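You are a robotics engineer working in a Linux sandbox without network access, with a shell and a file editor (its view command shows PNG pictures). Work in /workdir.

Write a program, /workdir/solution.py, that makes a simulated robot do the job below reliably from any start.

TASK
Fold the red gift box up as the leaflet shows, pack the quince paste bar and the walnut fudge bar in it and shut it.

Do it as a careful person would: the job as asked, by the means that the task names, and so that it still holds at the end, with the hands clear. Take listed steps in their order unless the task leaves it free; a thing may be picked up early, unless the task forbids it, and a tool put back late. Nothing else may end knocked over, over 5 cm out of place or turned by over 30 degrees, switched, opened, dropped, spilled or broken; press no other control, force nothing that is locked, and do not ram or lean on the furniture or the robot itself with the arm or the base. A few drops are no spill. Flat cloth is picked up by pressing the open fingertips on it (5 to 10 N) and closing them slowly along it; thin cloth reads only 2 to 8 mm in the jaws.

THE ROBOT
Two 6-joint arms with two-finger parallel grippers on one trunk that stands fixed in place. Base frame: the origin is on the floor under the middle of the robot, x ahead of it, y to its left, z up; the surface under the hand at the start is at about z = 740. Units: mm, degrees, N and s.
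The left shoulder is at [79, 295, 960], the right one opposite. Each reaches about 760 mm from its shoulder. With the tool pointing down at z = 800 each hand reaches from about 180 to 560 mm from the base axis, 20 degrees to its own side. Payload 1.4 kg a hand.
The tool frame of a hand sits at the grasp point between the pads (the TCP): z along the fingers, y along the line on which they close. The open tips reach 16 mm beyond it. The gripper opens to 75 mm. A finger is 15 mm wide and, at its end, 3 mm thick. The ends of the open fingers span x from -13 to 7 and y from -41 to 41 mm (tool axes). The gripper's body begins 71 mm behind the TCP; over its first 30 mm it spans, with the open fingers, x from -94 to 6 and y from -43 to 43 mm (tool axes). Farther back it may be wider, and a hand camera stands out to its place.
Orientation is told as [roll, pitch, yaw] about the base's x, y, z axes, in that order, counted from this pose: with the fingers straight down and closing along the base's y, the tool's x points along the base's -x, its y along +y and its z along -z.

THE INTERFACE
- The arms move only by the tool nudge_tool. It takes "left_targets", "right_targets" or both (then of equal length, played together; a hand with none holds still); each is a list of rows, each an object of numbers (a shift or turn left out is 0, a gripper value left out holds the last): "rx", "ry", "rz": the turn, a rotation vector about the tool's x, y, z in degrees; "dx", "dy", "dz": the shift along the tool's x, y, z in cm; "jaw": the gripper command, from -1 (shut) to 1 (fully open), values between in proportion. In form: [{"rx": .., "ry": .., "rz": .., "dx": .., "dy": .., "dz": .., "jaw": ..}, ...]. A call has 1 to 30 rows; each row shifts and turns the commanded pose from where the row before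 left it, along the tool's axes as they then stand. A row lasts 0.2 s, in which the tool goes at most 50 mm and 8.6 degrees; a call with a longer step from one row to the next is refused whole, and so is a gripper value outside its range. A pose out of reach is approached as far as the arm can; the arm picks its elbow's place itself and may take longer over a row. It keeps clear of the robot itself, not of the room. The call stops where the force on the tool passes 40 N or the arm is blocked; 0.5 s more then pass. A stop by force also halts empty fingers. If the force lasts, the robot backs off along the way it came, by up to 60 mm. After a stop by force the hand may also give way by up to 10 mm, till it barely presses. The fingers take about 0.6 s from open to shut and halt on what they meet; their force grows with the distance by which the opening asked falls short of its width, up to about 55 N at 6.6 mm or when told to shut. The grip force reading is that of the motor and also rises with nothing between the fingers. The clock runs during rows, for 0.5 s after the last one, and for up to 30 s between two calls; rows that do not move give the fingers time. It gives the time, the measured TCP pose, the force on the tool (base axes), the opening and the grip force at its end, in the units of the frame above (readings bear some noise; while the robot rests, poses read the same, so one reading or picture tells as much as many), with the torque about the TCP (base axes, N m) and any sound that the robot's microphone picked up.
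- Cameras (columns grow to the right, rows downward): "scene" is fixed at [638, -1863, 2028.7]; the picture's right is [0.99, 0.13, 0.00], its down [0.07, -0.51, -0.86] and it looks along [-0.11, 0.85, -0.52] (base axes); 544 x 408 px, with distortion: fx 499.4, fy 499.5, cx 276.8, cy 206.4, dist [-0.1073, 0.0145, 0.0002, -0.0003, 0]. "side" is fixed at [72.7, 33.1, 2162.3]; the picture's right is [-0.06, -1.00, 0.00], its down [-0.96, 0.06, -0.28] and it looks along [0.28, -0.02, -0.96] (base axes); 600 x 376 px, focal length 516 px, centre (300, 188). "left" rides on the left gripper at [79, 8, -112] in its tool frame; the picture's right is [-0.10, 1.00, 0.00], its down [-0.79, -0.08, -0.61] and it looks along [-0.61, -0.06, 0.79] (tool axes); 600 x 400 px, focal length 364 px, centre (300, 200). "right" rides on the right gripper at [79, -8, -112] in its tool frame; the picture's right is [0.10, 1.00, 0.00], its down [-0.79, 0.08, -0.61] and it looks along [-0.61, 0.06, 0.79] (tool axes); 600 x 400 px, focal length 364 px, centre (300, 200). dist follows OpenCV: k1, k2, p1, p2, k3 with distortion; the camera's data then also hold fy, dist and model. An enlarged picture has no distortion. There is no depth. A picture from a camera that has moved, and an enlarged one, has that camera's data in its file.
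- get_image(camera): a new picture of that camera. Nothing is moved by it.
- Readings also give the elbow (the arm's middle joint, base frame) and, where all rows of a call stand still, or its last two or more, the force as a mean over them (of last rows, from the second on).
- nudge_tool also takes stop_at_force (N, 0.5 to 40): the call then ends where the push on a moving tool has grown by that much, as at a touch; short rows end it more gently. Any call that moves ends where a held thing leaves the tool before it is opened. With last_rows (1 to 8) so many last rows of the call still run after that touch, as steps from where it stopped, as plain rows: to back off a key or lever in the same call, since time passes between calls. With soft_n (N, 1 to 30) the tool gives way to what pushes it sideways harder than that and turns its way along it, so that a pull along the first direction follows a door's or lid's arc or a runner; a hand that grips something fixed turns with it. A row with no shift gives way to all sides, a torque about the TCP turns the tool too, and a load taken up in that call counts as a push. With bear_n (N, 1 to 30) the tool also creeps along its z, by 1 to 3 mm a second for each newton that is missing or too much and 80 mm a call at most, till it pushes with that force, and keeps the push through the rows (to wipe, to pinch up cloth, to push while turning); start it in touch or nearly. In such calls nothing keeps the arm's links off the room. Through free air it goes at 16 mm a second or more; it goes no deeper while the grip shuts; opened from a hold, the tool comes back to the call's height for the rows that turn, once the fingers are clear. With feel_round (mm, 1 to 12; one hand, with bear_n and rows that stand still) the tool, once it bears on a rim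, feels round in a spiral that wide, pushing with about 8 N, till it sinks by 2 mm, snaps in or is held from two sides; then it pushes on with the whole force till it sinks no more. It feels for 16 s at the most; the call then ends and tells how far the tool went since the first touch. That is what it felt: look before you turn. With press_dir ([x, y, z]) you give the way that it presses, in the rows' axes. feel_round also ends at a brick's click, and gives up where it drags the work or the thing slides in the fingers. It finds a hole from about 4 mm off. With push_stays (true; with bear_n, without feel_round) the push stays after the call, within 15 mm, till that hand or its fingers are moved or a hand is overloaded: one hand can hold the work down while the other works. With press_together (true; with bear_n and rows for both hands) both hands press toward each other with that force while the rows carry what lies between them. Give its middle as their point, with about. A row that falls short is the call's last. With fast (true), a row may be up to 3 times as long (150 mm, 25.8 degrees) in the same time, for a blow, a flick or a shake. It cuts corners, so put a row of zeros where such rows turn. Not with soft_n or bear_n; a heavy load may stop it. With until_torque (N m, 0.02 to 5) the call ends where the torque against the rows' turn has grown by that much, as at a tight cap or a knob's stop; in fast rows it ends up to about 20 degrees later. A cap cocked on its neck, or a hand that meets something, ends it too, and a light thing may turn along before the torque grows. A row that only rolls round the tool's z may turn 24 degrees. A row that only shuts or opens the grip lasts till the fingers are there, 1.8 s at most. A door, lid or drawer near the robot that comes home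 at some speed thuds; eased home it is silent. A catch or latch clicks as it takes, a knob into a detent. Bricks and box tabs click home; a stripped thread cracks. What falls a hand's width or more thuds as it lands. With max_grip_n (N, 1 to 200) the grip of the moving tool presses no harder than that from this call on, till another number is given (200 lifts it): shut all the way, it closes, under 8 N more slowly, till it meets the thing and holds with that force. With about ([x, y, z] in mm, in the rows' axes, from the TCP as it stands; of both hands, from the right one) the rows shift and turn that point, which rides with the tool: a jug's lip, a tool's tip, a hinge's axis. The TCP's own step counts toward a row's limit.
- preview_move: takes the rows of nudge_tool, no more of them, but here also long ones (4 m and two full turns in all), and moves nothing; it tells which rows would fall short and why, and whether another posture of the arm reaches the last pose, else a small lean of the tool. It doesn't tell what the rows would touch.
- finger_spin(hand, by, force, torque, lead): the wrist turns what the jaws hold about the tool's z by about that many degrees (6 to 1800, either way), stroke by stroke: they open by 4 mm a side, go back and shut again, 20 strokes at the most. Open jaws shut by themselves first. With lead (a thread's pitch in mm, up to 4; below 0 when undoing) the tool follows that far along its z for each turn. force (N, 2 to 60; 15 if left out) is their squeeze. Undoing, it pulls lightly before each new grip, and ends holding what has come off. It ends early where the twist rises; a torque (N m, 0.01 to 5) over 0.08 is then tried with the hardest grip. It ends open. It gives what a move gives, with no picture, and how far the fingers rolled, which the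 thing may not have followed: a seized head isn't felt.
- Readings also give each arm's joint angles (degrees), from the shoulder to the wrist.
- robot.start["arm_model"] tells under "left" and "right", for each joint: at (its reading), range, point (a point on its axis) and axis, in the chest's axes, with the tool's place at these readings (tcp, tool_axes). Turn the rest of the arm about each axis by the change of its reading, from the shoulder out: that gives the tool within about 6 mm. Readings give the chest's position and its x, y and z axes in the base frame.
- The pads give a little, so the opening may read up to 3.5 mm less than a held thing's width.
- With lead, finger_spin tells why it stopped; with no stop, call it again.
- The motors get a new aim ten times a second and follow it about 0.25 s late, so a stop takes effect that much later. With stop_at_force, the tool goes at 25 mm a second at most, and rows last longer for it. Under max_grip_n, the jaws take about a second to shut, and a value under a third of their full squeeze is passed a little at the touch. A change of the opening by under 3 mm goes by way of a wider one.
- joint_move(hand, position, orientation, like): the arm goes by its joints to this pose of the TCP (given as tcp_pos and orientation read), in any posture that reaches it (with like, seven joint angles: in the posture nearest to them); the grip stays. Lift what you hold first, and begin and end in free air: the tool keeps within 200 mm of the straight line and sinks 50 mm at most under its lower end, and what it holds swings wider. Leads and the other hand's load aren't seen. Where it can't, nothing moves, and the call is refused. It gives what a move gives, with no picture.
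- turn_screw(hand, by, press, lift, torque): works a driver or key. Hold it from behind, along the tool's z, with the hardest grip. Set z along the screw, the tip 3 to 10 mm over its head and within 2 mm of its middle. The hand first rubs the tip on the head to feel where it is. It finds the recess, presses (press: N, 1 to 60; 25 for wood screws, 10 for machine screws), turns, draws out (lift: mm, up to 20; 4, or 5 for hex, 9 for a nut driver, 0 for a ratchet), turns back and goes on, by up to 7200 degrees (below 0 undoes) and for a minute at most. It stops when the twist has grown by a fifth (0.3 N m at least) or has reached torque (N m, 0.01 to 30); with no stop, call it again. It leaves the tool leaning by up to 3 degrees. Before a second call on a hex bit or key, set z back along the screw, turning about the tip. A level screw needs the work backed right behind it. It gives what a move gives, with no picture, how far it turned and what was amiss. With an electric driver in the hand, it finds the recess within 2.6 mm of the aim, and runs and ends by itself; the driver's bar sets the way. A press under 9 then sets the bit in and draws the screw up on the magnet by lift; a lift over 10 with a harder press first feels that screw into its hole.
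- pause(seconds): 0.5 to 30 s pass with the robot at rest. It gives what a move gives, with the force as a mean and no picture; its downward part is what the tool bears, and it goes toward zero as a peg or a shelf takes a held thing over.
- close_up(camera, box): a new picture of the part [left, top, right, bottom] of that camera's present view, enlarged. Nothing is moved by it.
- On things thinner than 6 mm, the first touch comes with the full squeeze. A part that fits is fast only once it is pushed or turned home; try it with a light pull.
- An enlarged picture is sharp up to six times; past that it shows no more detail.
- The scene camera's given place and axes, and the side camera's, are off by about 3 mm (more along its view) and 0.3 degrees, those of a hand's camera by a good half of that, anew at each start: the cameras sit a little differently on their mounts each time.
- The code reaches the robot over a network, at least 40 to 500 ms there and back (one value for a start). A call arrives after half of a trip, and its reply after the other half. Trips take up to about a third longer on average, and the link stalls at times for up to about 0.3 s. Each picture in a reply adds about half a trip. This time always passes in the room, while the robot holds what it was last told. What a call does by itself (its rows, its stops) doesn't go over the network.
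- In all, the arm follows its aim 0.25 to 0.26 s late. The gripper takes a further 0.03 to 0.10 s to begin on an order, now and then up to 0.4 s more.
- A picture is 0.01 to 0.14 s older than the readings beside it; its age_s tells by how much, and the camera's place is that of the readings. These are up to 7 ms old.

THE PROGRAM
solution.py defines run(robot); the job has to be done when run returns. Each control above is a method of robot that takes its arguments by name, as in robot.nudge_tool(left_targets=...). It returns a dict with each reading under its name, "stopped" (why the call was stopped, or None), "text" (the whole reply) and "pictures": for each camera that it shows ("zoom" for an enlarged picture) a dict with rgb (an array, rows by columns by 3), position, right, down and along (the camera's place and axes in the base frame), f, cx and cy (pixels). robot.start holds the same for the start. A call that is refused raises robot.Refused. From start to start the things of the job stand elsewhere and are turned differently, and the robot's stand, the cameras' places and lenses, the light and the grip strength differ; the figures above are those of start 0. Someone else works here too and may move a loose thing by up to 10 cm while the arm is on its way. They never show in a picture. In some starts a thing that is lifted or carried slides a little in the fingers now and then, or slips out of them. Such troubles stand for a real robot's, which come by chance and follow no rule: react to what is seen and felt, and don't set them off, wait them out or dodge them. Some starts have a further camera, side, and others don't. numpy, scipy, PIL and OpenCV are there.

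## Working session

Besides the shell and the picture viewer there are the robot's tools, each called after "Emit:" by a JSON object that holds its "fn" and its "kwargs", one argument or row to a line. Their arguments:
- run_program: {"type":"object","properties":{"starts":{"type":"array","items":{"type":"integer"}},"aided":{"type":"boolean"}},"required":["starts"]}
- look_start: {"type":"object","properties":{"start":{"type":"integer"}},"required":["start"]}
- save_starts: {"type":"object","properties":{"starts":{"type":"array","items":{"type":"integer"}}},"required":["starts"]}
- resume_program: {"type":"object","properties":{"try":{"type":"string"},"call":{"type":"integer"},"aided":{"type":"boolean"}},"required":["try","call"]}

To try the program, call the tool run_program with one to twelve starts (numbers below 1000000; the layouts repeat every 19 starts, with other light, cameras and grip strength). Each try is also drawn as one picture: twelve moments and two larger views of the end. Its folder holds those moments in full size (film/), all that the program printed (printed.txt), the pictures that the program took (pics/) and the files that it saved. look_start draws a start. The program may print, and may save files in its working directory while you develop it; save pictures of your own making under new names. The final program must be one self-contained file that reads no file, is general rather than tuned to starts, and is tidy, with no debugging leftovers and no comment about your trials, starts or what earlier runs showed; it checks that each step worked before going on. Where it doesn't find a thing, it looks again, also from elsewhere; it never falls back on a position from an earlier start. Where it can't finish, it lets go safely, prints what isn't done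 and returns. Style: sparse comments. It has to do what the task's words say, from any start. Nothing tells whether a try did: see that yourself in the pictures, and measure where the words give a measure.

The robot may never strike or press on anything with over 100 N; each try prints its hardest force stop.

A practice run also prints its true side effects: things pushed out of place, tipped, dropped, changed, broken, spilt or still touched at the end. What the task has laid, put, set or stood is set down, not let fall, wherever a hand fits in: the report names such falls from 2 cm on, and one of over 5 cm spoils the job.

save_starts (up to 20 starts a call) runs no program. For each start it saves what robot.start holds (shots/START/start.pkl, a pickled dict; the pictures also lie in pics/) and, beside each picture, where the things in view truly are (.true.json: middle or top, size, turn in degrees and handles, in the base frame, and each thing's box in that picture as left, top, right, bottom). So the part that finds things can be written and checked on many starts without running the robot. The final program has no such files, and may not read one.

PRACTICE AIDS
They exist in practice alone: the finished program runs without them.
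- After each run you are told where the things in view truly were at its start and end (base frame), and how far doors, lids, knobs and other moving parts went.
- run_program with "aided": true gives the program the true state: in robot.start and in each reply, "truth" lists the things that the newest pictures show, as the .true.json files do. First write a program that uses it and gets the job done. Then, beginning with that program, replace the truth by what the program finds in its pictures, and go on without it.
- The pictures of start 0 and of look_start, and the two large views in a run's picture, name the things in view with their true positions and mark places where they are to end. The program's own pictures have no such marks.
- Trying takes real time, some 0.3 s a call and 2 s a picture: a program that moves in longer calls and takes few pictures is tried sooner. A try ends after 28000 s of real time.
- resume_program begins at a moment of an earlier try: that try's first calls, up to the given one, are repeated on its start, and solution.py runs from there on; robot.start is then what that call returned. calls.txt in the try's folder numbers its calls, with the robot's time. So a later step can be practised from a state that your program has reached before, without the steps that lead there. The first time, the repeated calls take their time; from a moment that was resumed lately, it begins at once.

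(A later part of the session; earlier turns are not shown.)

Emit:
{"fn": "run_program", "kwargs": {
  "starts": [25,26,27,37,21,14],
  "aided": true
}}

```text
start 25: the program ran to its end; ended at 569 s after 220 calls; force stops 1, the hardest at 40 N; side effects: none; picture: runs/080_start25/film.png
truly, at the start (base frame, mm): red gift box middle [448.0, 165.0, 741.0], turned -122.0 degrees; quince paste bar middle [643.0, 390.0, 749.0], turned -72.0 degrees; red gift box inside top [451.0, 163.0, 743.0], turned -122.0 degrees; walnut fudge bar middle [502.0, -162.0, 749.0], turned 150.0 degrees; red gift box front wall middle [374.0, 210.0, 741.0], turned to 0.0 degrees (shut 90.0, open 0.0); red gift box left front ear middle [432.0, 302.0, 741.0], turned to -0.0 degrees (shut 90.0, open 0.0); red gift box right front ear middle [318.0, 117.0, 741.0], turned to -0.0 degrees (shut 90.0, open 0.0); red gift box left outer wall middle [511.0, 268.0, 741.0], turned to -0.0 degrees (shut 90.0, open 0.0); red gift box right outer wall middle [384.0, 62.0, 741.0], turned to -0.0 degrees (shut 90.0, open 0.0); red gift box left wall top middle [530.0, 299.0, 741.0], turned to 0.0 degrees (shut 90.0, open 0.0); red gift box right wall top middle [365.0, 31.0, 741.0], turned to 0.0 degrees (shut 90.0, open 0.0); red gift box left inner wall middle [548.0, 329.0, 741.0], turned to 0.0 degrees (shut 90.0, open 0.0); red gift box back wall middle [521.0, 120.0, 741.0], turned to -0.0 degrees (shut 90.0, open 0.0); red gift box right inner wall middle [347.0, 1.0, 741.0], turned to 0.0 degrees (shut 90.0, open 0.0); red gift box left back ear middle [577.0, 213.0, 741.0], turned to 0.0 degrees (shut 90.0, open 0.0); red gift box right back ear middle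 [463.0, 28.0, 741.0], turned to 0.0 degrees (shut 90.0, open 0.0)
truly, at the end (base frame, mm): red gift box middle [430.0, 0.0, 741.0], turned -92.0 degrees; quince paste bar middle [643.0, 390.0, 749.0], turned -72.0 degrees; red gift box inside top [434.0, -1.0, 743.0], turned -92.0 degrees; walnut fudge bar middle [491.0, -422.0, 749.0], turned 165.0 degrees; red gift box right lid wing middle [494.0, -103.0, 858.0], turned to 0.3 degrees (shut 90.0, open 0.0); red gift box left lid wing middle [499.0, 99.0, 858.0], turned to 0.0 degrees (shut 90.0, open 0.0); red gift box left inner wall middle [434.0, 134.0, 793.0], turned to 46.5 degrees (shut 90.0, open 0.0); red gift box tuck flap middle [506.0, -3.0, 939.0], turned to -0.9 degrees (shut 90.0, open 0.0); red gift box right front ear middle [394.0, -86.0, 775.0], turned to 86.5 degrees (shut 90.0, open 0.0); red gift box left wall top middle [434.0, 151.0, 764.0], turned to 60.6 degrees (shut 90.0, open 0.0); red gift box left front ear middle [399.0, 84.0, 775.0], turned to 93.2 degrees (shut 90.0, open 0.0); red gift box right inner wall middle [425.0, -192.0, 742.0], turned to -0.0 degrees (shut 90.0, open 0.0); red gift box right back ear middle [461.0, -89.0, 775.0], turned to 82.9 degrees (shut 90.0, open 0.0); red gift box right wall top middle [426.0, -157.0, 742.0], turned to -0.0 degrees (shut 90.0, open 0.0); red gift box left outer wall middle [433.0, 119.0, 751.0], turned to 16.8 degrees (shut 90.0, open 0.0); red gift box lid middle [496.0, -2.0, 858.0], turned to -0.3 degrees (shut 90.0, open 0.0)
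truly, parts that move: red gift box front wall turns from 90 (shut) to 0 (open) degrees: 0 at the start, 0 to 149.7 on the way, 83.5 at the end; red gift box left front ear turns from 90 (shut) to 0 (open) degrees: -0 at the start, -39.2 to 159.4 on the way, 93.2 at the end; red gift box right front ear turns from 90 (shut) to 0 (open) degrees: -0 at the start, -39.2 to 151.7 on the way, 86.5 at the end; red gift box left outer wall turns from 90 (shut) to 0 (open) degrees: -0 at the start, -6.1 to 90.4 on the way, 16.8 at the end; red gift box right outer wall turns from 90 (shut) to 0 (open) degrees: -0 at the start, -0 to 4 on the way, 0.2 at the end; red gift box left wall top turns from 90 (shut) to 0 (open) degrees: 0 at the start, -0.8 to 98.4 on the way, 60.6 at the end; red gift box right wall top turns from 90 (shut) to 0 (open) degrees: 0 at the start, 0 to 0 on the way, -0 at the end; red gift box left inner wall turns from 90 (shut) to 0 (open) degrees: 0 at the start, -0.7 to 90.9 on the way, 46.5 at the end
ont=89 fearL=88 fearR=88 outerL=3 outerR=0.5 topL=44 innerL=33 back=85 bearL=90 bearR=83 box 433,3,741 -92 0
under l 178 tip (-195 -9 35) err (-2 4 0) F (0 2 1) w74.9 | front=89 fearL=88 fearR=88 outerL=5 outerR=0.5 topL=48 innerL=35 back=85 bearL=90 bearR=83 box 433,3,741 -92 0
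scoop up l 181 tip (-175 -17 58) err (-37 11 -6) F (0 0 -2) w74.9 | front=89 fearL=88 fearR=88 outerL=5 outerR=0.5 topL=48 innerL=35 back=85 bearL=90 bearR=83 box 434,3,741 -92 0
scoop l 182 tip (-233 -10 24) err (1 4 2) F (1 -1 2) w74.9 | front=89 fearL=88 fearR=88 outerL=4 outerR=0.5 topL=44 innerL=33 back=85 bearL=90 bearR=83 box 434,3,741 -92 0
under l 183 tip (-195 -10 35) err (-2 4 0) F (0 1 2) w74.9 | front=89 fearL=88 fearR=88 outerL=5 outerR=0.5 topL=48 innerL=35 back=85 bearL=90 bearR=83 box 434,3,741 -92 0
Starting over: an edge of the blank could not be lifted
see 194 fearL=88 fearR=87 topL=48 innerL=35 bearL=90 bearR=83 tuck=-1.0 box 430,-1,741 -92 0
pin r 197 tip (38 -14 -2) err (-3 1 2) F (3 -5 24) w0.1 | front=84 fearL=88 fearR=87 innerL=35 back=84 bearL=90 bearR=83 box 430,-1,741 -92 0
see 199 front=84 fearL=88 fearR=87 outerL=6 back=84 bearL=90 bearR=83 box 430,0,741 -92 0
scoop up l 201 tip (-177 -16 58) err (-36 11 -6) F (0 -1 -3) w74.7 | front=84 fearL=88 fearR=87 outerL=17 topL=61 innerL=46 back=84 bearL=90 bearR=83 box 430,0,741 -92 0
scoop l 202 tip (-235 -5 26) err (1 0 0) F (1 0 2) w74.7 | front=84 fearL=88 fearR=87 outerL=6 topL=60 innerL=46 back=84 bearL=90 bearR=83 box 430,0,741 -92 0
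under l 203 tip (-197 -9 35) err (-1 4 0) F (1 -1 1) w74.7 | front=84 fearL=93 fearR=87 outerL=17 topL=61 innerL=46 back=84 bearL=90 bearR=83 box 430,0,741 -92 0
scoop up l 206 tip (-178 -16 57) err (-34 10 -5) F (-1 0 -3) w74.7 | front=84 fearL=93 fearR=87 outerL=17 topL=61 innerL=46 back=84 bearL=90 bearR=83 box 431,0,741 -92 0
scoop l 207 tip (-236 -7 26) err (2 1 0) F (0 -1 2) w74.7 | front=84 fearL=93 fearR=87 outerL=6 topL=60 innerL=46 back=84 bearL=90 bearR=83 box 431,0,741 -92 0
under l 208 tip (-197 -10 35) err (-1 4 0) F (0 0 1) w74.7 | front=84 fearL=93 fearR=87 outerL=17 topL=61 innerL=46 back=84 bearL=90 bearR=83 box 431,0,741 -92 0
Starting over: stopped in row 4 (left hand): the force on the tool passed its limit at 40 N (the readings are from after the stop); the commanded pose is now the measured one
see 220 fearL=93 fearR=86 outerL=17 topL=61 innerL=46 bearR=83 tuck=-0.9 box 430,0,741 -92 0
== NOT DONE a side wall is not locked
real time 1011.7 calls 220

start 26: the program ran to its end; ended at 573 s after 229 calls; force stops 1, the hardest at 40 N; side effects: none; picture: runs/080_start26/film.png
truly, at the start (base frame, mm): red gift box middle [501.0, 67.0, 741.0], turned 128.0 degrees; quince paste bar middle [561.0, 396.0, 749.0], turned -19.0 degrees; red gift box inside top [498.0, 65.0, 743.0], turned 128.0 degrees; walnut fudge bar middle [568.0, -261.0, 749.0], turned 50.0 degrees; red gift box right inner wall middle [383.0, 219.0, 741.0], turned to 0.0 degrees (shut 90.0, open 0.0); red gift box tuck flap middle [302.0, -88.0, 741.0], turned to -0.0 degrees (shut 90.0, open 0.0); red gift box left lid wing middle [428.0, -118.0, 741.0], turned to 0.0 degrees (shut 90.0, open 0.0); red gift box right wall top middle [404.0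, 191.0, 741.0], turned to 0.0 degrees (shut 90.0, open 0.0)
truly, at the end (base frame, mm): red gift box middle [430.0, -1.0, 741.0], turned -93.0 degrees; quince paste bar middle [561.0, 396.0, 749.0], turned -19.0 degrees; red gift box inside top [434.0, -1.0, 743.0], turned -93.0 degrees; walnut fudge bar middle [506.0, -420.0, 749.0], turned -16.0 degrees; red gift box right lid wing middle [489.0, -106.0, 858.0], turned to -0.0 degrees (shut 90.0, open 0.0); red gift box left lid wing middle [501.0, 96.0, 858.0], turned to 0.0 degrees (shut 90.0, open 0.0); red gift box left inner wall middle [438.0, 132.0, 789.0], turned to 59.6 degrees (shut 90.0, open 0.0); red gift box tuck flap middle [502.0, -5.0, 939.0], turned to -0.2 degrees (shut 90.0, open 0.0); red gift box right front ear middle [391.0, -83.0, 776.0], turned to 91.2 degrees (shut 90.0, open 0.0); red gift box left front ear middle [401.0, 85.0, 776.0], turned to 90.6 degrees (shut 90.0, open 0.0); red gift box left wall top middle [439.0, 151.0, 761.0], turned to 54.7 degrees (shut 90.0, open 0.0); red gift box right inner wall middle [419.0, -193.0, 742.0], turned to -0.1 degrees (shut 90.0, open 0.0); red gift box right wall top middle [421.0, -158.0, 742.0], turned to -0.0 degrees (shut 90.0, open 0.0); red gift box right back ear middle [458.0, -89.0, 775.0], turned to 86.7 degrees (shut 90.0, open 0.0); red gift box lid middle [495.0, -5.0, 858.0], turned to -0.1 degrees (shut 90.0, open 0.0); red gift box left outer wall middle [437.0, 118.0, 750.0], turned to 14.6 degrees (shut 90.0, open 0.0)
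truly, parts that move: red gift box right inner wall turns from 90 (shut) to 0 (open) degrees: 0 at the start, -0.1 to 0 on the way, -0.1 at the end; red gift box tuck flap turns from 90 (shut) to 0 (open) degrees: -0 at the start, -2.1 to 4.3 on the way, -0.2 at the end; red gift box left lid wing turns from 90 (shut) to 0 (open) degrees: 0 at the start, 0 to 0 on the way, 0 at the end; red gift box right wall top turns from 90 (shut) to 0 (open) degrees: 0 at the start, 0 to 0.1 on the way, -0 at the end; red gift box right outer wall turns from 90 (shut) to 0 (open) degrees: -0 at the start, -1.9 to 0.8 on the way, 0.3 at the end; red gift box right front ear turns from 90 (shut) to 0 (open) degrees: -0 at the start, -25.7 to 156.4 on the way, 91.2 at the end; red gift box right back ear turns from 90 (shut) to 0 (open) degrees: 0 at the start, -28.2 to 149.2 on the way, 86.7 at the end; red gift box right lid wing turns from 90 (shut) to 0 (open) degrees: -0 at the start, -0 to -0 on the way, -0 at the end
 -1 -2) w74.8 | outerR=0.6 fearR=91 bearR=87 front=86 back=85 fearL=91 bearL=91 outerL=25 topL=55 innerL=59 box 431,-1,741 -93 0
scoop l 189 tip (-229 -4 24) err (-3 -2 2) F (0 0 2) w74.8 | outerR=0.6 fearR=91 bearR=87 front=86 back=85 fearL=91 bearL=91 outerL=15 topL=55 innerL=60 box 431,-1,741 -93 0
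under l 190 tip (-192 -8 34) err (-4 2 1) F (-1 0 2) w74.8 | outerR=0.6 fearR=91 bearR=87 front=86 back=85 fearL=91 bearL=91 outerL=25 topL=55 innerL=60 box 431,-1,741 -93 0
Starting over: an edge of the blank could not be lifted
see 201 fearR=91 bearR=87 fearL=91 outerL=24 topL=55 innerL=60 box 429,-2,741 -93 0
pin r 204 tip (34 -16 -1) err (1 3 1) F (3 -3 24) w0.0 | fearR=91 bearR=87 front=82 back=85 fearL=91 bearL=91 innerL=60 box 429,-2,741 -93 0
see 206 fearR=91 bearR=87 front=82 back=85 fearL=91 bearL=91 outerL=24 box 429,-2,741 -93 0
scoop up l 208 tip (-174 -11 57) err (-38 6 -5) F (-1 0 -2) w75.0 | fearR=91 bearR=87 front=82 back=85 fearL=91 bearL=91 outerL=25 topL=54 innerL=59 box 429,-2,741 -93 0
scoop l 209 tip (-231 -5 23) err (-2 0 3) F (1 -1 1) w75.0 | fearR=91 bearR=87 front=82 back=85 fearL=91 bearL=91 outerL=16 topL=55 innerL=60 box 429,-2,741 -93 0
under l 210 tip (-193 -6 33) err (-4 1 2) F (1 -1 1) w75.0 | fearR=91 bearR=87 front=82 back=85 fearL=91 bearL=91 outerL=25 topL=55 innerL=59 box 429,-2,741 -93 0
scoop up l 213 tip (-174 -12 58) err (-38 7 -6) F (-1 -1 -2) w75.0 | fearR=91 bearR=87 front=82 back=85 fearL=91 bearL=91 outerL=25 topL=54 innerL=59 box 429,-2,741 -93 0
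scoop l 214 tip (-233 -4 24) err (-1 -2 2) F (0 -1 1) w75.0 | fearR=91 bearR=87 front=82 back=85 fearL=91 bearL=91 outerL=15 topL=55 innerL=60 box 430,-2,741 -93 0
under l 215 tip (-193 -8 33) err (-4 2 2) F (1 0 2) w75.0 | fearR=91 bearR=87 front=82 back=85 fearL=91 bearL=91 outerL=25 topL=55 innerL=59 box 430,-2,741 -93 0
scoop up l 218 tip (-173 -13 57) err (-38 7 -5) F (-1 -1 -2) w75.0 | fearR=91 bearR=87 front=82 back=85 fearL=91 bearL=91 outerL=25 topL=54 innerL=59 box 430,-1,741 -93 0
scoop l 219 tip (-231 -8 22) err (-2 2 4) F (1 -1 1) w75.0 | fearR=91 bearR=87 front=82 back=85 fearL=91 bearL=91 outerL=15 topL=55 innerL=60 box 430,-1,741 -93 0
Starting over: stopped in row 4 (left hand): the force on the tool passed its limit at 40 N (the readings are from after the stop); the commanded pose is now the measured one
see 229 fearR=91 bearR=87 fearL=91 outerL=15 topL=55 innerL=60 box 430,-1,741 -93 0
== NOT DONE a side wall is not locked
real time 939.8 calls 229

start 27: the program ran to its end; ended at 595 s after 223 calls; force stops 1, the hardest at 40 N; side effects: none; picture: runs/080_start27/film.png
truly, at the start (base frame, mm): red gift box middle [459.0, -5.0, 741.0], turned 138.0 degrees; quince paste bar middle [347.0, 443.0, 749.0], turned 88.0 degrees; red gift box inside top [456.0, -8.0, 743.0], turned 138.0 degrees; walnut fudge bar middle [284.0, -345.0, 749.0], turned 162.0 degrees; red gift box right lid wing middle [270.0, -67.0, 741.0], turned to 0.0 degrees (shut 90.0, open 0.0); red gift box right back ear middle [321.0, 3.0, 741.0], turned to 0.0 degrees (shut 90.0, open 0.0); red gift box lid middle [345.0, -134.0, 741.0], turned to -0.0 degrees (shut 90.0, open 0.0); red gift box tuck flap middle [291.0, -194.0, 741.0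], turned to -0.0 degrees (shut 90.0, open 0.0); red gift box back wall middle [401.0, -70.0, 741.0], turned to -0.0 degrees (shut 90.0, open 0.0); red gift box right outer wall middle [368.0, 75.0, 741.0], turned to -0.0 degrees (shut 90.0, open 0.0); red gift box right wall top middle [341.0, 99.0, 741.0], turned to 0.0 degrees (shut 90.0, open 0.0); red gift box left lid wing middle [421.0, -201.0, 741.0], turned to 0.0 degrees (shut 90.0, open 0.0); red gift box right inner wall middle [315.0, 122.0, 741.0], turned to 0.0 degrees (shut 90.0, open 0.0); red gift box left back ear middle [484.0, -141.0, 741.0], turned to 0.0 degrees (shut 90.0, open 0.0); red gift box right front ear middle [434.0, 131.0, 741.0], turned to -0.0 degrees (shut 90.0, open 0.0); red gift box left outer wall middle [550.0, -85.0, 741.0], turned to -0.0 degrees (shut 90.0, open 0.0)
truly, at the end (base frame, mm): red gift box middle [436.0, -2.0, 741.0], turned -90.0 degrees; quince paste bar middle [347.0, 443.0, 749.0], turned 88.0 degrees; red gift box inside top [440.0, -2.0, 743.0], turned -90.0 degrees; walnut fudge bar middle [284.0, -345.0, 749.0], turned 162.0 degrees; red gift box left lid wing middle [502.0, 99.0, 858.0], turned to -0.0 degrees (shut 90.0, open 0.0); red gift box right lid wing middle [501.0, -103.0, 858.0], turned to 0.0 degrees (shut 90.0, open 0.0); red gift box left inner wall middle [436.0, 129.0, 792.0], turned to 57.4 degrees (shut 90.0, open 0.0); red gift box tuck flap middle [510.0, -2.0, 939.0], turned to -0.8 degrees (shut 90.0, open 0.0); red gift box left wall top middle [436.0, 149.0, 765.0], turned to 56.6 degrees (shut 90.0, open 0.0); red gift box right front ear middle [402.0, -89.0, 775.0], turned to 85.3 degrees (shut 90.0, open 0.0); red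 gift box left front ear middle [403.0, 81.0, 775.0], turned to 94.7 degrees (shut 90.0, open 0.0); red gift box right inner wall middle [436.0, -194.0, 742.0], turned to -0.1 degrees (shut 90.0, open 0.0); red gift box left outer wall middle [436.0, 117.0, 751.0], turned to 17.7 degrees (shut 90.0, open 0.0); red gift box right wall top middle [436.0, -159.0, 742.0], turned to 0.0 degrees (shut 90.0, open 0.0); red gift box left back ear middle [470.0, 85.0, 775.0], turned to 85.2 degrees (shut 90.0, open 0.0); red gift box right back ear middle [469.0, -88.0, 775.0], turned to 87.1 degrees (shut 90.0, open 0.0)
truly, parts that move: red gift box right lid wing turns from 90 (shut) to 0 (open) degrees: 0 at the start, 0 to 0.1 on the way, 0 at the end; red gift box right back ear turns from 90 (shut) to 0 (open) degrees: 0 at the start, -29.2 to 149.4 on the way, 87.1 at the end; red gift box lid turns from 90 (shut) to 0 (open) degrees: -0 at the start, -13.6 to 10.6 on the way, -0.3 at the end; red gift box tuck flap turns from 90 (shut) to 0 (open) degrees: -0 at the start, -4.4 to 3.9 on the way, -0.8 at the end; red gift box back wall turns from 90 (shut) to 0 (open) degrees: -0 at the start, -0.3 to 147.4 on the way, 84.6 at the end; red gift box right outer wall turns from 90 (shut) to 0 (open) degrees: -0 at the start, -0 to 3.9 on the way, 0.3 at the end; red gift box right wall top turns from 90 (shut) to 0 (open) degrees: 0 at the start, 0 to 0.2 on the way, 0 at the end; red gift box left lid wing turns from 90 (shut) to 0 (open) degrees: 0 at the start, 0 to 0 on the way, -0 at the end
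9 fearR=85 outerL=16 fearL=95 topL=56 innerL=58 box 435,-3,741 -90 0
pin r 191 tip (36 -14 0) err (-2 1 -1) F (4 -6 26) w0.0 | bearR=87 back=85 bearL=85 fearR=85 front=84 fearL=95 innerL=58 box 435,-3,741 -90 0
see 193 bearR=87 back=85 bearL=85 fearR=85 outerL=16 front=84 fearL=95 box 435,-3,741 -90 0
scoop up l 195 tip (-179 -13 57) err (-34 8 -5) F (-1 0 -3) w74.8 | bearR=87 back=85 bearL=85 fearR=85 outerL=16 front=84 fearL=95 topL=56 innerL=58 box 435,-3,741 -90 0
scoop l 196 tip (-237 -6 24) err (3 1 2) F (1 1 2) w74.8 | bearR=87 back=85 bearL=85 fearR=85 outerL=16 front=84 fearL=95 topL=56 innerL=58 box 435,-3,741 -90 0
under l 197 tip (-197 -7 34) err (-1 2 1) F (1 0 1) w74.8 | bearR=87 back=85 bearL=85 fearR=85 outerL=16 front=84 fearL=95 topL=57 innerL=58 box 435,-3,741 -90 0
scoop up l 200 tip (-179 -14 57) err (-33 8 -5) F (0 -1 -3) w74.8 | bearR=87 back=85 bearL=85 fearR=85 outerL=17 front=84 fearL=95 topL=56 innerL=58 box 436,-3,741 -90 0
scoop l 201 tip (-236 -7 24) err (3 1 2) F (0 0 2) w74.8 | bearR=87 back=85 bearL=85 fearR=85 outerL=17 front=84 fearL=95 topL=56 innerL=58 box 436,-3,741 -90 0
under l 202 tip (-197 -9 34) err (0 3 1) F (0 1 2) w74.8 | bearR=87 back=85 bearL=85 fearR=85 outerL=17 front=84 fearL=95 topL=57 innerL=58 box 436,-2,741 -90 0
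scoop up l 205 tip (-178 -14 57) err (-33 8 -5) F (-1 -1 -4) w74.8 | bearR=87 back=85 bearL=85 fearR=85 outerL=17 front=84 fearL=95 topL=56 innerL=58 box 436,-2,741 -90 0
scoop l 206 tip (-234 -8 25) err (2 2 1) F (0 1 2) w74.8 | bearR=87 back=85 bearL=85 fearR=85 outerL=17 front=84 fearL=95 topL=56 innerL=58 box 436,-2,741 -90 0
under l 207 tip (-197 -10 33) err (0 4 2) F (0 -1 2) w74.8 | bearR=87 back=85 bearL=85 fearR=85 outerL=17 front=84 fearL=95 topL=57 innerL=58 box 436,-2,741 -90 0
scoop up l 210 tip (-177 -16 57) err (-34 9 -5) F (-1 -1 -2) w74.8 | bearR=87 back=85 bearL=85 fearR=85 outerL=18 front=84 fearL=95 topL=56 innerL=58 box 437,-2,741 -90 0
scoop l 211 tip (-235 -9 24) err (3 2 2) F (1 0 2) w74.8 | bearR=87 back=85 bearL=85 fearR=85 outerL=18 front=84 fearL=95 topL=56 innerL=58 box 437,-2,741 -90 0
under l 212 tip (-197 -9 35) err (0 2 0) F (0 0 2) w74.8 | bearR=87 back=85 bearL=85 fearR=85 outerL=18 front=84 fearL=95 topL=57 innerL=57 box 437,-2,741 -90 0
Starting over: an edge of the blank could not be lifted
see 223 bearR=87 tuck=-0.8 bearL=85 fearR=85 outerL=18 fearL=95 topL=57 innerL=57 box 436,-2,741 -90 0
== NOT DONE a side wall is not locked
real time 1009.2 calls 223

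start 37: the program ran to its end; ended at 39 s after 18 calls; force stops 0; side effects: none; picture: runs/080_start37/film.png
truly, at the start (base frame, mm): red gift box middle [345.0, 61.0, 741.0], turned -65.0 degrees; quince paste bar middle [288.0, 321.0, 749.0], turned -3.0 degrees; red gift box inside top [349.0, 62.0, 743.0], turned -65.0 degrees; walnut fudge bar middle [330.0, -336.0, 749.0], turned 119.0 degrees; red gift box left back ear middle [377.0, 195.0, 741.0], turned to 0.0 degrees (shut 90.0, open 0.0); red gift box right front ear middle [314.0, -74.0, 741.0], turned to -0.0 degrees (shut 90.0, open 0.0); red gift box left outer wall middle [294.0, 170.0, 741.0], turned to -0.0 degrees (shut 90.0, open 0.0); red gift box left wall top middle [279.0, 203.0, 741.0], turned to 0.0 degrees (shut 90.0, open 0.0); red gift box front wall middle [267.0, 24.0, 741.0], turned to 0.0 degrees (shut 90.0, open 0.0); red gift box left inner wall middle [264.0, 235.0, 741.0], turned to 0.0 degrees (shut 90.0, open 0.0); red gift box left lid wing middle [458.0, 224.0, 741.0], turned to 0.0 degrees (shut 90.0, open 0.0); red gift box back wall middle [424.0, 97.0, 741.0], turned to -0.0 degrees (shut 90.0, open 0.0); red gift box right outer wall middle [396.0, -49.0, 741.0], turned to -0.0 degrees (shut 90.0, open 0.0); red gift box left front ear middle [222.0, 123.0, 741.0], turned to -0.0 degrees (shut 90.0, open 0.0); red gift box right wall top middle [412.0, -82.0, 741.0], turned to 0.0 degrees (shut 90.0, open 0.0); red gift box lid middle [501.0, 133.0, 741.0], turned to -0.0 degrees (shut 90.0, open 0.0)
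truly, at the end (base frame, mm): red gift box middle [345.0, 61.0, 741.0], turned -65.0 degrees; quince paste bar middle [288.0, 321.0, 749.0], turned -3.0 degrees; red gift box inside top [349.0, 62.0, 743.0], turned -65.0 degrees; walnut fudge bar middle [330.0, -336.0, 749.0], turned 119.0 degrees; red gift box front wall middle [267.0, 24.0, 741.0], turned to 0.0 degrees (shut 90.0, open 0.0); red gift box left front ear middle [222.0, 123.0, 741.0], turned to -0.0 degrees (shut 90.0, open 0.0); red gift box right front ear middle [314.0, -74.0, 741.0], turned to -0.0 degrees (shut 90.0, open 0.0); red gift box left outer wall middle [294.0, 170.0, 741.0], turned to -0.0 degrees (shut 90.0, open 0.0); red gift box left wall top middle [279.0, 203.0, 741.0], turned to 0.0 degrees (shut 90.0, open 0.0); red gift box left inner wall middle [264.0, 235.0, 741.0], turned to 0.0 degrees (shut 90.0, open 0.0); red gift box left back ear middle [377.0, 195.0, 741.0], turned to 0.0 degrees (shut 90.0, open 0.0); red gift box right outer wall middle [396.0, -49.0, 741.0], turned to -0.0 degrees (shut 90.0, open 0.0); red gift box left lid wing middle [458.0, 224.0, 741.0], turned to 0.0 degrees (shut 90.0, open 0.0); red gift box back wall middle [424.0, 97.0, 741.0], turned to -0.0 degrees (shut 90.0, open 0.0); red gift box right wall top middle [412.0, -82.0, 741.0], turned to 0.0 degrees (shut 90.0, open 0.0); red gift box right inner wall middle [426.0, -114.0, 741.0], turned to 0.0 degrees (shut 90.0, open 0.0)
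truly, parts that move: red gift box left back ear turns from 90 (shut) to 0 (open) degrees: 0 at the start, 0 to 0 on the way, 0 at the end; red gift box right front ear turns from 90 (shut) to 0 (open) degrees: -0 at the start, -0 to -0 on the way, -0 at the end; red gift box left outer wall turns from 90 (shut) to 0 (open) degrees: -0 at the start, -0 to -0 on the way, -0 at the end; red gift box left wall top turns from 90 (shut) to 0 (open) degrees: 0 at the start, 0 to 0 on the way, 0 at the end; red gift box front wall turns from 90 (shut) to 0 (open) degrees: 0 at the start, 0 to 0 on the way, 0 at the end; red gift box left inner wall turns from 90 (shut) to 0 (open) degrees: 0 at the start, 0 to 0 on the way, 0 at the end; red gift box left lid wing turns from 90 (shut) to 0 (open) degrees: 0 at the start, 0 to 0 on the way, 0 at the end; red gift box back wall turns from 90 (shut) to 0 (open) degrees: -0 at the start, -0 to -0 on the way, -0 at the end
== no pose left [15, 103, 0]
== NOT DONE right hand out of reach, approached as far as the arm can: row 14 (row 14: the arm would meet the robot's body; short by 11.0 mm and 4.0 degrees)
real time 50.9 calls 18

start 21: the program ran to its end; ended at 146 s after 72 calls; force stops 0; side effects: none; picture: runs/080_start21/film.png
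truly, at the start (base frame, mm): red gift box middle [497.0, 45.0, 741.0], turned -157.0 degrees; quince paste bar middle [515.0, 239.0, 749.0], turned -14.0 degrees; red gift box inside top [499.0, 41.0, 743.0], turned -157.0 degrees; walnut fudge bar middle [487.0, -376.0, 749.0], turned 42.0 degrees; red gift box right inner wall middle [320.0, -30.0, 741.0], turned to 0.0 degrees (shut 90.0, open 0.0); red gift box right wall top middle [353.0, -16.0, 741.0], turned to 0.0 degrees (shut 90.0, open 0.0); red gift box right back ear middle [430.0, -76.0, 741.0], turned to 0.0 degrees (shut 90.0, open 0.0); red gift box right outer wall middle [386.0, -2.0, 741.0], turned to -0.0 degrees (shut 90.0, open 0.0); red gift box right lid wing middle [471.0, -153.0, 741.0], turned to 0.0 degrees (shut 90.0, open 0.0); red gift box right front ear middle [364.0, 81.0, 741.0], turned to -0.0 degrees (shut 90.0, open 0.0); red gift box back wall middle [531.0, -35.0, 741.0], turned to -0.0 degrees (shut 90.0, open 0.0); red gift box lid middle [564.0, -113.0, 741.0], turned to -0.0 degrees (shut 90.0, open 0.0); red gift box tuck flap middle [595.0, -188.0, 741.0], turned to -0.0 degrees (shut 90.0, open 0.0); red gift box front wall middle [464.0, 124.0, 741.0], turned to 0.0 degrees (shut 90.0, open 0.0); red gift box left back ear middle [631.0, 8.0, 741.0], turned to 0.0 degrees (shut 90.0, open 0.0); red gift box left lid wing middle [657.0, -74.0, 741.0], turned to 0.0 degrees (shut 90.0, open 0.0)
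truly, at the end (base frame, mm): red gift box middle [480.0, 41.0, 742.0], turned -156.0 degrees; quince paste bar middle [507.0, 422.0, 749.0], turned 16.0 degrees; red gift box inside top [482.0, 37.0, 743.0], turned -156.0 degrees; walnut fudge bar middle [487.0, -376.0, 749.0], turned 42.0 degrees; red gift box right front ear middle [346.0, 75.0, 742.0], turned to 0.0 degrees (shut 90.0, open 0.0); red gift box front wall middle [446.0, 120.0, 742.0], turned to -0.0 degrees (shut 90.0, open 0.0); red gift box right lid wing middle [457.0, -157.0, 742.0], turned to 0.0 degrees (shut 90.0, open 0.0); red gift box right back ear middle [415.0, -81.0, 742.0], turned to 0.0 degrees (shut 90.0, open 0.0); red gift box right inner wall middle [304.0, -36.0, 742.0], turned to -0.0 degrees (shut 90.0, open 0.0); red gift box right outer wall middle [369.0, -8.0, 742.0], turned to 0.0 degrees (shut 90.0, open 0.0); red gift box right wall top middle [337.0, -22.0, 742.0], turned to 0.0 degrees (shut 90.0, open 0.0); red gift box left front ear middle [546.0, 162.0, 742.0], turned to 0.0 degrees (shut 90.0, open 0.0); red gift box lid middle [549.0, -116.0, 742.0], turned to -0.0 degrees (shut 90.0, open 0.0); red gift box tuck flap middle [582.0, -191.0, 742.0], turned to 0.0 degrees (shut 90.0, open 0.0); red gift box back wall middle [515.0, -39.0, 742.0], turned to -0.0 degrees (shut 90.0, open 0.0); red gift box left outer wall middle [591.0, 89.0, 742.0], turned to -0.0 degrees (shut 90.0, open 0.0)
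truly, parts that move: red gift box right inner wall turns from 90 (shut) to 0 (open) degrees: 0 at the start, 0 to 0 on the way, -0 at the end; red gift box right wall top turns from 90 (shut) to 0 (open) degrees: 0 at the start, 0 to 0 on the way, 0 at the end; red gift box right back ear turns from 90 (shut) to 0 (open) degrees: 0 at the start, 0 to 0 on the way, 0 at the end; red gift box right outer wall turns from 90 (shut) to 0 (open) degrees: -0 at the start, -0 to -0 on the way, 0 at the end; red gift box right lid wing turns from 90 (shut) to 0 (open) degrees: 0 at the start, 0 to 0 on the way, 0 at the end; red gift box right front ear turns from 90 (shut) to 0 (open) degrees: -0 at the start, -0 to -0 on the way, 0 at the end; red gift box back wall turns from 90 (shut) to 0 (open) degrees: -0 at the start, -0 to -0 on the way, -0 at the end; red gift box lid turns from 90 (shut) to 0 (open) degrees: -0 at the start, -0 to -0 on the way, -0 at the end
r (28 -7 -3) F (-7 4 5) w0.0 |  box 494,40,742 -156 0
slide r 40 tip (168 184 0) err (34 -12 -3) F (-7 3 2) w0.1 |  box 494,40,742 -156 0
slide l 41 tip (29 -150 81) err (0 5 -1) F (1 0 -2) w0.0 |  box 492,38,742 -155 0
slide r 41 tip (214 185 80) err (-3 -2 0) F (2 -1 -3) w0.1 |  box 492,38,742 -155 0
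see 44  box 492,38,742 -155 0
slide l 46 tip (-2 -124 1) err (2 3 -4) F (-1 0 8) w0.0 |  box 492,38,742 -155 0
slide r 46 tip (89 228 -1) err (-1 0 -2) F (-1 -1 7) w0.0 |  box 492,38,742 -155 0
slide l 47 tip (11 -117 0) err (27 -9 -3) F (-7 4 2) w0.0 |  box 490,40,742 -156 0
slide r 47 tip (164 186 0) err (34 -12 -3) F (-7 3 2) w0.0 |  box 490,40,742 -156 0
slide l 48 tip (24 -146 82) err (1 4 -2) F (1 -1 -1) w0.0 |  box 488,39,742 -155 0
slide r 48 tip (211 189 81) err (-3 -3 -1) F (1 0 0) w0.0 |  box 488,39,742 -155 0
see 51  box 488,39,742 -155 0
slide l 53 tip (-3 -123 1) err (3 2 -4) F (0 -1 7) w0.0 |  box 488,39,742 -155 0
slide r 53 tip (89 227 -1) err (-1 1 -2) F (2 -2 7) w0.0 |  box 488,39,742 -155 0
slide l 54 tip (10 -116 0) err (24 -8 -3) F (-8 4 4) w0.0 |  box 485,40,742 -156 0
slide r 54 tip (159 188 0) err (35 -12 -3) F (-6 3 3) w0.0 |  box 485,40,742 -156 0
slide l 55 tip (19 -144 82) err (2 4 -2) F (2 -1 -2) w0.0 |  box 483,39,742 -155 0
slide r 55 tip (205 191 82) err (-2 -2 -2) F (2 -1 -1) w0.0 |  box 483,39,742 -155 0
see 58  box 483,39,742 -155 0
slide l 60 tip (-1 -123 -2) err (1 2 -1) F (0 -1 7) w0.0 |  box 483,39,742 -155 0
slide r 60 tip (87 227 -1) err (0 1 -2) F (0 -1 6) w0.1 |  box 483,39,742 -155 0
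slide l 61 tip (5 -120 0) err (27 -2 -3) F (-8 2 4) w0.0 |  box 483,41,742 -156 0
slide r 61 tip (158 191 0) err (35 -13 -3) F (-8 3 3) w0.1 |  box 483,41,742 -156 0
slide l 62 tip (22 -142 81) err (2 4 -1) F (1 0 -2) w0.0 |  box 483,41,742 -156 0
slide r 62 tip (205 197 80) err (-4 -3 0) F (1 0 -2) w0.1 |  box 483,41,742 -156 0
see 65  box 483,41,742 -156 0
slide l 67 tip (-3 -122 1) err (3 2 -4) F (-2 1 6) w0.0 |  box 483,41,742 -156 0
slide r 67 tip (87 228 -1) err (0 0 -2) F (0 -1 6) w0.0 |  box 483,41,742 -156 0
slide l 68 tip (7 -118 0) err (23 -3 -3) F (-7 2 4) w0.0 |  box 481,41,742 -156 0
slide r 68 tip (158 191 0) err (33 -12 -3) F (-6 3 2) w0.0 |  box 481,41,742 -156 0
slide l 69 tip (20 -140 81) err (1 3 -1) F (0 0 -2) w0.0 |  box 480,41,742 -156 0
slide r 69 tip (202 198 80) err (-3 -3 0) F (1 -1 -2) w0.0 |  box 480,41,742 -156 0
see 72  box 480,41,742 -156 0
== NOT DONE the blank is not in place
real time 227.8 calls 72

start 14: the program ran to its end; ended at 567 s after 219 calls; force stops 2, the hardest at 40 N; side effects: none; picture: runs/080_start14/film.png
truly, at the start (base frame, mm): red gift box middle [474.0, 206.0, 741.0], turned -67.0 degrees; quince paste bar middle [515.0, 434.0, 749.0], turned -116.0 degrees; red gift box inside top [477.0, 208.0, 743.0], turned -67.0 degrees; walnut fudge bar middle [407.0, -271.0, 749.0], turned 98.0 degrees; red gift box right front ear middle [439.0, 73.0, 741.0], turned to -0.0 degrees (shut 90.0, open 0.0); red gift box front wall middle [395.0, 172.0, 741.0], turned to 0.0 degrees (shut 90.0, open 0.0); red gift box right wall top middle [536.0, 62.0, 741.0], turned to 0.0 degrees (shut 90.0, open 0.0); red gift box right inner wall middle [550.0, 30.0, 741.0], turned to 0.0 degrees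 (shut 90.0, open 0.0); red gift box right outer wall middle [522.0, 95.0, 741.0], turned to -0.0 degrees (shut 90.0, open 0.0); red gift box left inner wall middle [397.0, 383.0, 741.0], turned to 0.0 degrees (shut 90.0, open 0.0); red gift box left wall top middle [411.0, 350.0, 741.0], turned to 0.0 degrees (shut 90.0, open 0.0); red gift box left front ear middle [352.0, 272.0, 741.0], turned to -0.0 degrees (shut 90.0, open 0.0); red gift box left outer wall middle [425.0, 317.0, 741.0], turned to -0.0 degrees (shut 90.0, open 0.0); red gift box right back ear middle [595.0, 140.0, 741.0], turned to 0.0 degrees (shut 90.0, open 0.0)
truly, at the end (base frame, mm): red gift box middle [430.0, 6.0, 741.0], turned -92.0 degrees; quince paste bar middle [496.0, 477.0, 749.0], turned -158.0 degrees; red gift box inside top [434.0, 5.0, 743.0], turned -92.0 degrees; walnut fudge bar middle [409.0, -416.0, 749.0], turned 162.0 degrees; red gift box right lid wing middle [501.0, -98.0, 857.0], turned to 0.1 degrees (shut 90.0, open 0.0); red gift box left lid wing middle [508.0, 104.0, 857.0], turned to 0.3 degrees (shut 90.0, open 0.0); red gift box left inner wall middle [435.0, 140.0, 788.0], turned to 58.6 degrees (shut 90.0, open 0.0); red gift box tuck flap middle [524.0, 2.0, 936.0], turned to -1.0 degrees (shut 90.0, open 0.0); red gift box right front ear middle [392.0, -77.0, 776.0], turned to 91.1 degrees (shut 90.0, open 0.0); red gift box left front ear middle [398.0, 90.0, 776.0], turned to 93.4 degrees (shut 90.0, open 0.0); red gift box left wall top middle [436.0, 158.0, 760.0], turned to 55.3 degrees (shut 90.0, open 0.0); red gift box right inner wall middle [423.0, -186.0, 742.0], turned to 0.1 degrees (shut 90.0, open 0.0); red gift box right back ear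 middle [461.0, -83.0, 775.0], turned to 85.0 degrees (shut 90.0, open 0.0); red gift box right wall top middle [425.0, -151.0, 742.0], turned to 0.0 degrees (shut 90.0, open 0.0); red gift box lid middle [504.0, 3.0, 857.0], turned to -6.3 degrees (shut 90.0, open 0.0); red gift box right outer wall middle [426.0, -115.0, 742.0], turned to 0.2 degrees (shut 90.0, open 0.0)
truly, parts that move: red gift box right front ear turns from 90 (shut) to 0 (open) degrees: -0 at the start, -24 to 157.4 on the way, 91.1 at the end; red gift box front wall turns from 90 (shut) to 0 (open) degrees: 0 at the start, 0 to 145.2 on the way, 80.3 at the end; red gift box right wall top turns from 90 (shut) to 0 (open) degrees: 0 at the start, 0 to 0.1 on the way, 0 at the end; red gift box right inner wall turns from 90 (shut) to 0 (open) degrees: 0 at the start, 0 to 0.2 on the way, 0.1 at the end; red gift box right outer wall turns from 90 (shut) to 0 (open) degrees: -0 at the start, -0 to 3.3 on the way, 0.2 at the end; red gift box left inner wall turns from 90 (shut) to 0 (open) degrees: 0 at the start, -0.7 to 111.5 on the way, 58.6 at the end; red gift box left wall top turns from 90 (shut) to 0 (open) degrees: 0 at the start, -0.2 to 96.5 on the way, 55.3 at the end; red gift box left front ear turns from 90 (shut) to 0 (open) degrees: -0 at the start, -24 to 159.3 on the way, 93.4 at the end
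rr (-39 9 -5) F (0 -2 -3) w74.8 | fearR=92 front=86 outerR=0.7 innerL=59 topL=55 fearL=83 outerL=13 bearR=85 bearL=86 back=85 box 434,7,741 -91 0
scoop l 178 tip (-234 -4 24) err (0 -1 2) F (1 1 1) w74.8 | fearR=92 front=86 outerR=0.7 innerL=58 topL=55 fearL=83 outerL=2.9 bearR=85 bearL=86 back=85 lid=-6 box 434,7,741 -91 0
under l 179 tip (-195 -8 33) err (-2 3 2) F (1 0 2) w74.8 | fearR=92 front=86 outerR=0.7 innerL=59 topL=55 fearL=85 outerL=13 bearR=85 bearL=86 back=85 box 434,7,741 -91 0
Starting over: stopped in row 4 (left hand): the force on the tool passed its limit at 40 N (the readings are from after the stop); the commanded pose is now the measured one
see 191 fearR=91 innerL=58 topL=55 fearL=85 bearR=85 bearL=86 lid=-6 tuck=-1.0 box 431,5,741 -91 0
pin r 194 tip (32 -19 -5) err (2 6 5) F (3 -5 25) w0.0 | fearR=91 front=80 innerL=58 fearL=85 bearR=85 bearL=86 back=84 lid=-6 box 431,5,741 -91 0
see 196 fearR=91 front=80 fearL=85 outerL=12 bearR=85 bearL=86 back=84 lid=-6 box 431,5,741 -91 0
front up l 198 tip (-139 -65 187) err (0 1 -2) F (0 0 -2) w0.1 | fearR=91 front=86 fearL=85 outerL=12 bearR=85 bearL=86 back=84 lid=-6 box 432,6,741 -92 0
scoop up l 200 tip (-174 -18 59) err (-38 8 -7) F (-2 -2 -2) w75.1 | fearR=91 front=86 innerL=59 topL=55 fearL=93 outerL=13 bearR=85 bearL=86 back=84 box 432,6,741 -92 0
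scoop l 201 tip (-233 -10 25) err (0 0 1) F (0 0 1) w75.1 | fearR=91 front=86 innerL=58 topL=55 fearL=93 outerL=2.0 bearR=85 bearL=86 back=84 lid=-6 box 432,6,741 -92 0
under l 202 tip (-195 -12 34) err (-2 2 1) F (0 0 2) w75.1 | fearR=91 front=85 innerL=59 topL=55 fearL=93 outerL=13 bearR=85 bearL=86 back=84 box 432,6,741 -92 0
scoop up l 205 tip (-176 -16 58) err (-36 7 -6) F (-1 0 -2) w75.1 | fearR=91 front=85 innerL=58 topL=55 fearL=93 outerL=14 bearR=85 bearL=86 back=84 box 432,6,741 -92 0
scoop l 206 tip (-232 -10 24) err (0 0 2) F (1 0 1) w75.1 | fearR=91 front=85 innerL=58 topL=55 fearL=93 outerL=6 bearR=85 bearL=86 back=84 lid=-6 box 432,6,741 -92 0
under l 207 tip (-194 -11 34) err (-2 2 1) F (0 2 2) w75.1 | fearR=91 front=85 innerL=59 topL=55 fearL=93 outerL=14 bearR=85 bearL=86 back=83 box 432,6,741 -92 0
Starting over: stopped in row 4 (left hand): the force on the tool passed its limit at 40 N (the readings are from after the stop); the commanded pose is now the measured one
see 219 fearR=91 innerL=59 topL=55 fearL=93 bearR=85 lid=-6 tuck=-1.0 box 430,6,741 -92 0
== NOT DONE a side wall is not locked
real time 910.9 calls 219
```

```bash
cd /workdir; for d in runs/080*; do echo "## $d"; grep -E "^(MARK|Start|==|real|no sight|Trace|[A-Za-z]*Error)" $d/printed.txt | sed -E 's/MARK //; s/ t [0-9.]+ real [0-9]+//' | tr '\n' ';' | cut -c1-900; echo; done
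```

```text
## runs/080_start14
cal 28;Starting over: the quince paste bar is not in the fingers;room 63;S 71;back 97;== lean left -2 [323.   8. 829.];== lean left -2 [316.   7. 841.];walls 112;A 119;earsR 130;earsL 142;outerL 155;Starting over: stopped in row 4 (left hand): the force on the tool passed its limit at 40 N (the readings are from after the stop); the commanded pose is now the measured one;Starting over: stopped in row 4 (left hand): the force on the tool passed its limit at 40 N (the readings are from after the stop); the commanded pose is now the measured one;== NOT DONE a side wall is not locked;real time 910.9 calls 219;

## runs/080_start21
cal 28;room 37;== NOT DONE the blank is not in place;real time 227.8 calls 72;

## runs/080_start25
cal 28;room 37;S 44;back 70;walls 86;A 93;earsR 104;earsL 116;outerL 144;Starting over: an edge of the blank could not be lifted;Starting over: stopped in row 4 (left hand): the force on the tool passed its limit at 40 N (the readings are from after the stop); the commanded pose is now the measured one;== NOT DONE a side wall is not locked;real time 1011.7 calls 220;

## runs/080_start26
cal 28;room 38;S 52;back 77;walls 93;A 100;earsR 111;earsL 123;outerL 151;Starting over: an edge of the blank could not be lifted;Starting over: stopped in row 4 (left hand): the force on the tool passed its limit at 40 N (the readings are from after the stop); the commanded pose is now the measured one;== NOT DONE a side wall is not locked;real time 939.8 calls 229;

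## runs/080_start27
no sight right [52, 66, 45];cal 28;room 28;S 42;back 68;walls 83;A 90;== lean right 2 [ 529. -186.  810.];Starting over: the right hand cannot reach [ 529. -171.  797.] miss 0 q [ -1. 109. -32.  96.  40.  -1.] low 81;== lean right 2 [ 529. -186.  810.];Starting over: the right hand cannot reach [ 529. -171.  797.] miss 0 q [ -1. 109. -32.  96.  40.  -1.] low 81;== lean right 2 [ 528. -186.  810.];== lean right 2 [ 528. -171.  797.];earsR 125;earsL 137;outerL 150;Starting over: stopped in row 4 (left hand): the force on the tool passed its limit at 40 N (the readings are from after the stop); the commanded pose is now the measured one;Starting over: an edge of the blank could not be lifted;== NOT DONE a side wall is not locked;real time 1009.2 calls 223;

## runs/080_start37
== no pose left [15, 103, 0];== NOT DONE right hand out of reach, approached as far as the arm can: row 14 (row 14: the arm would meet the robot's body; short by 11.0 mm and 4.0 degrees);real time 50.9 calls 18;
```

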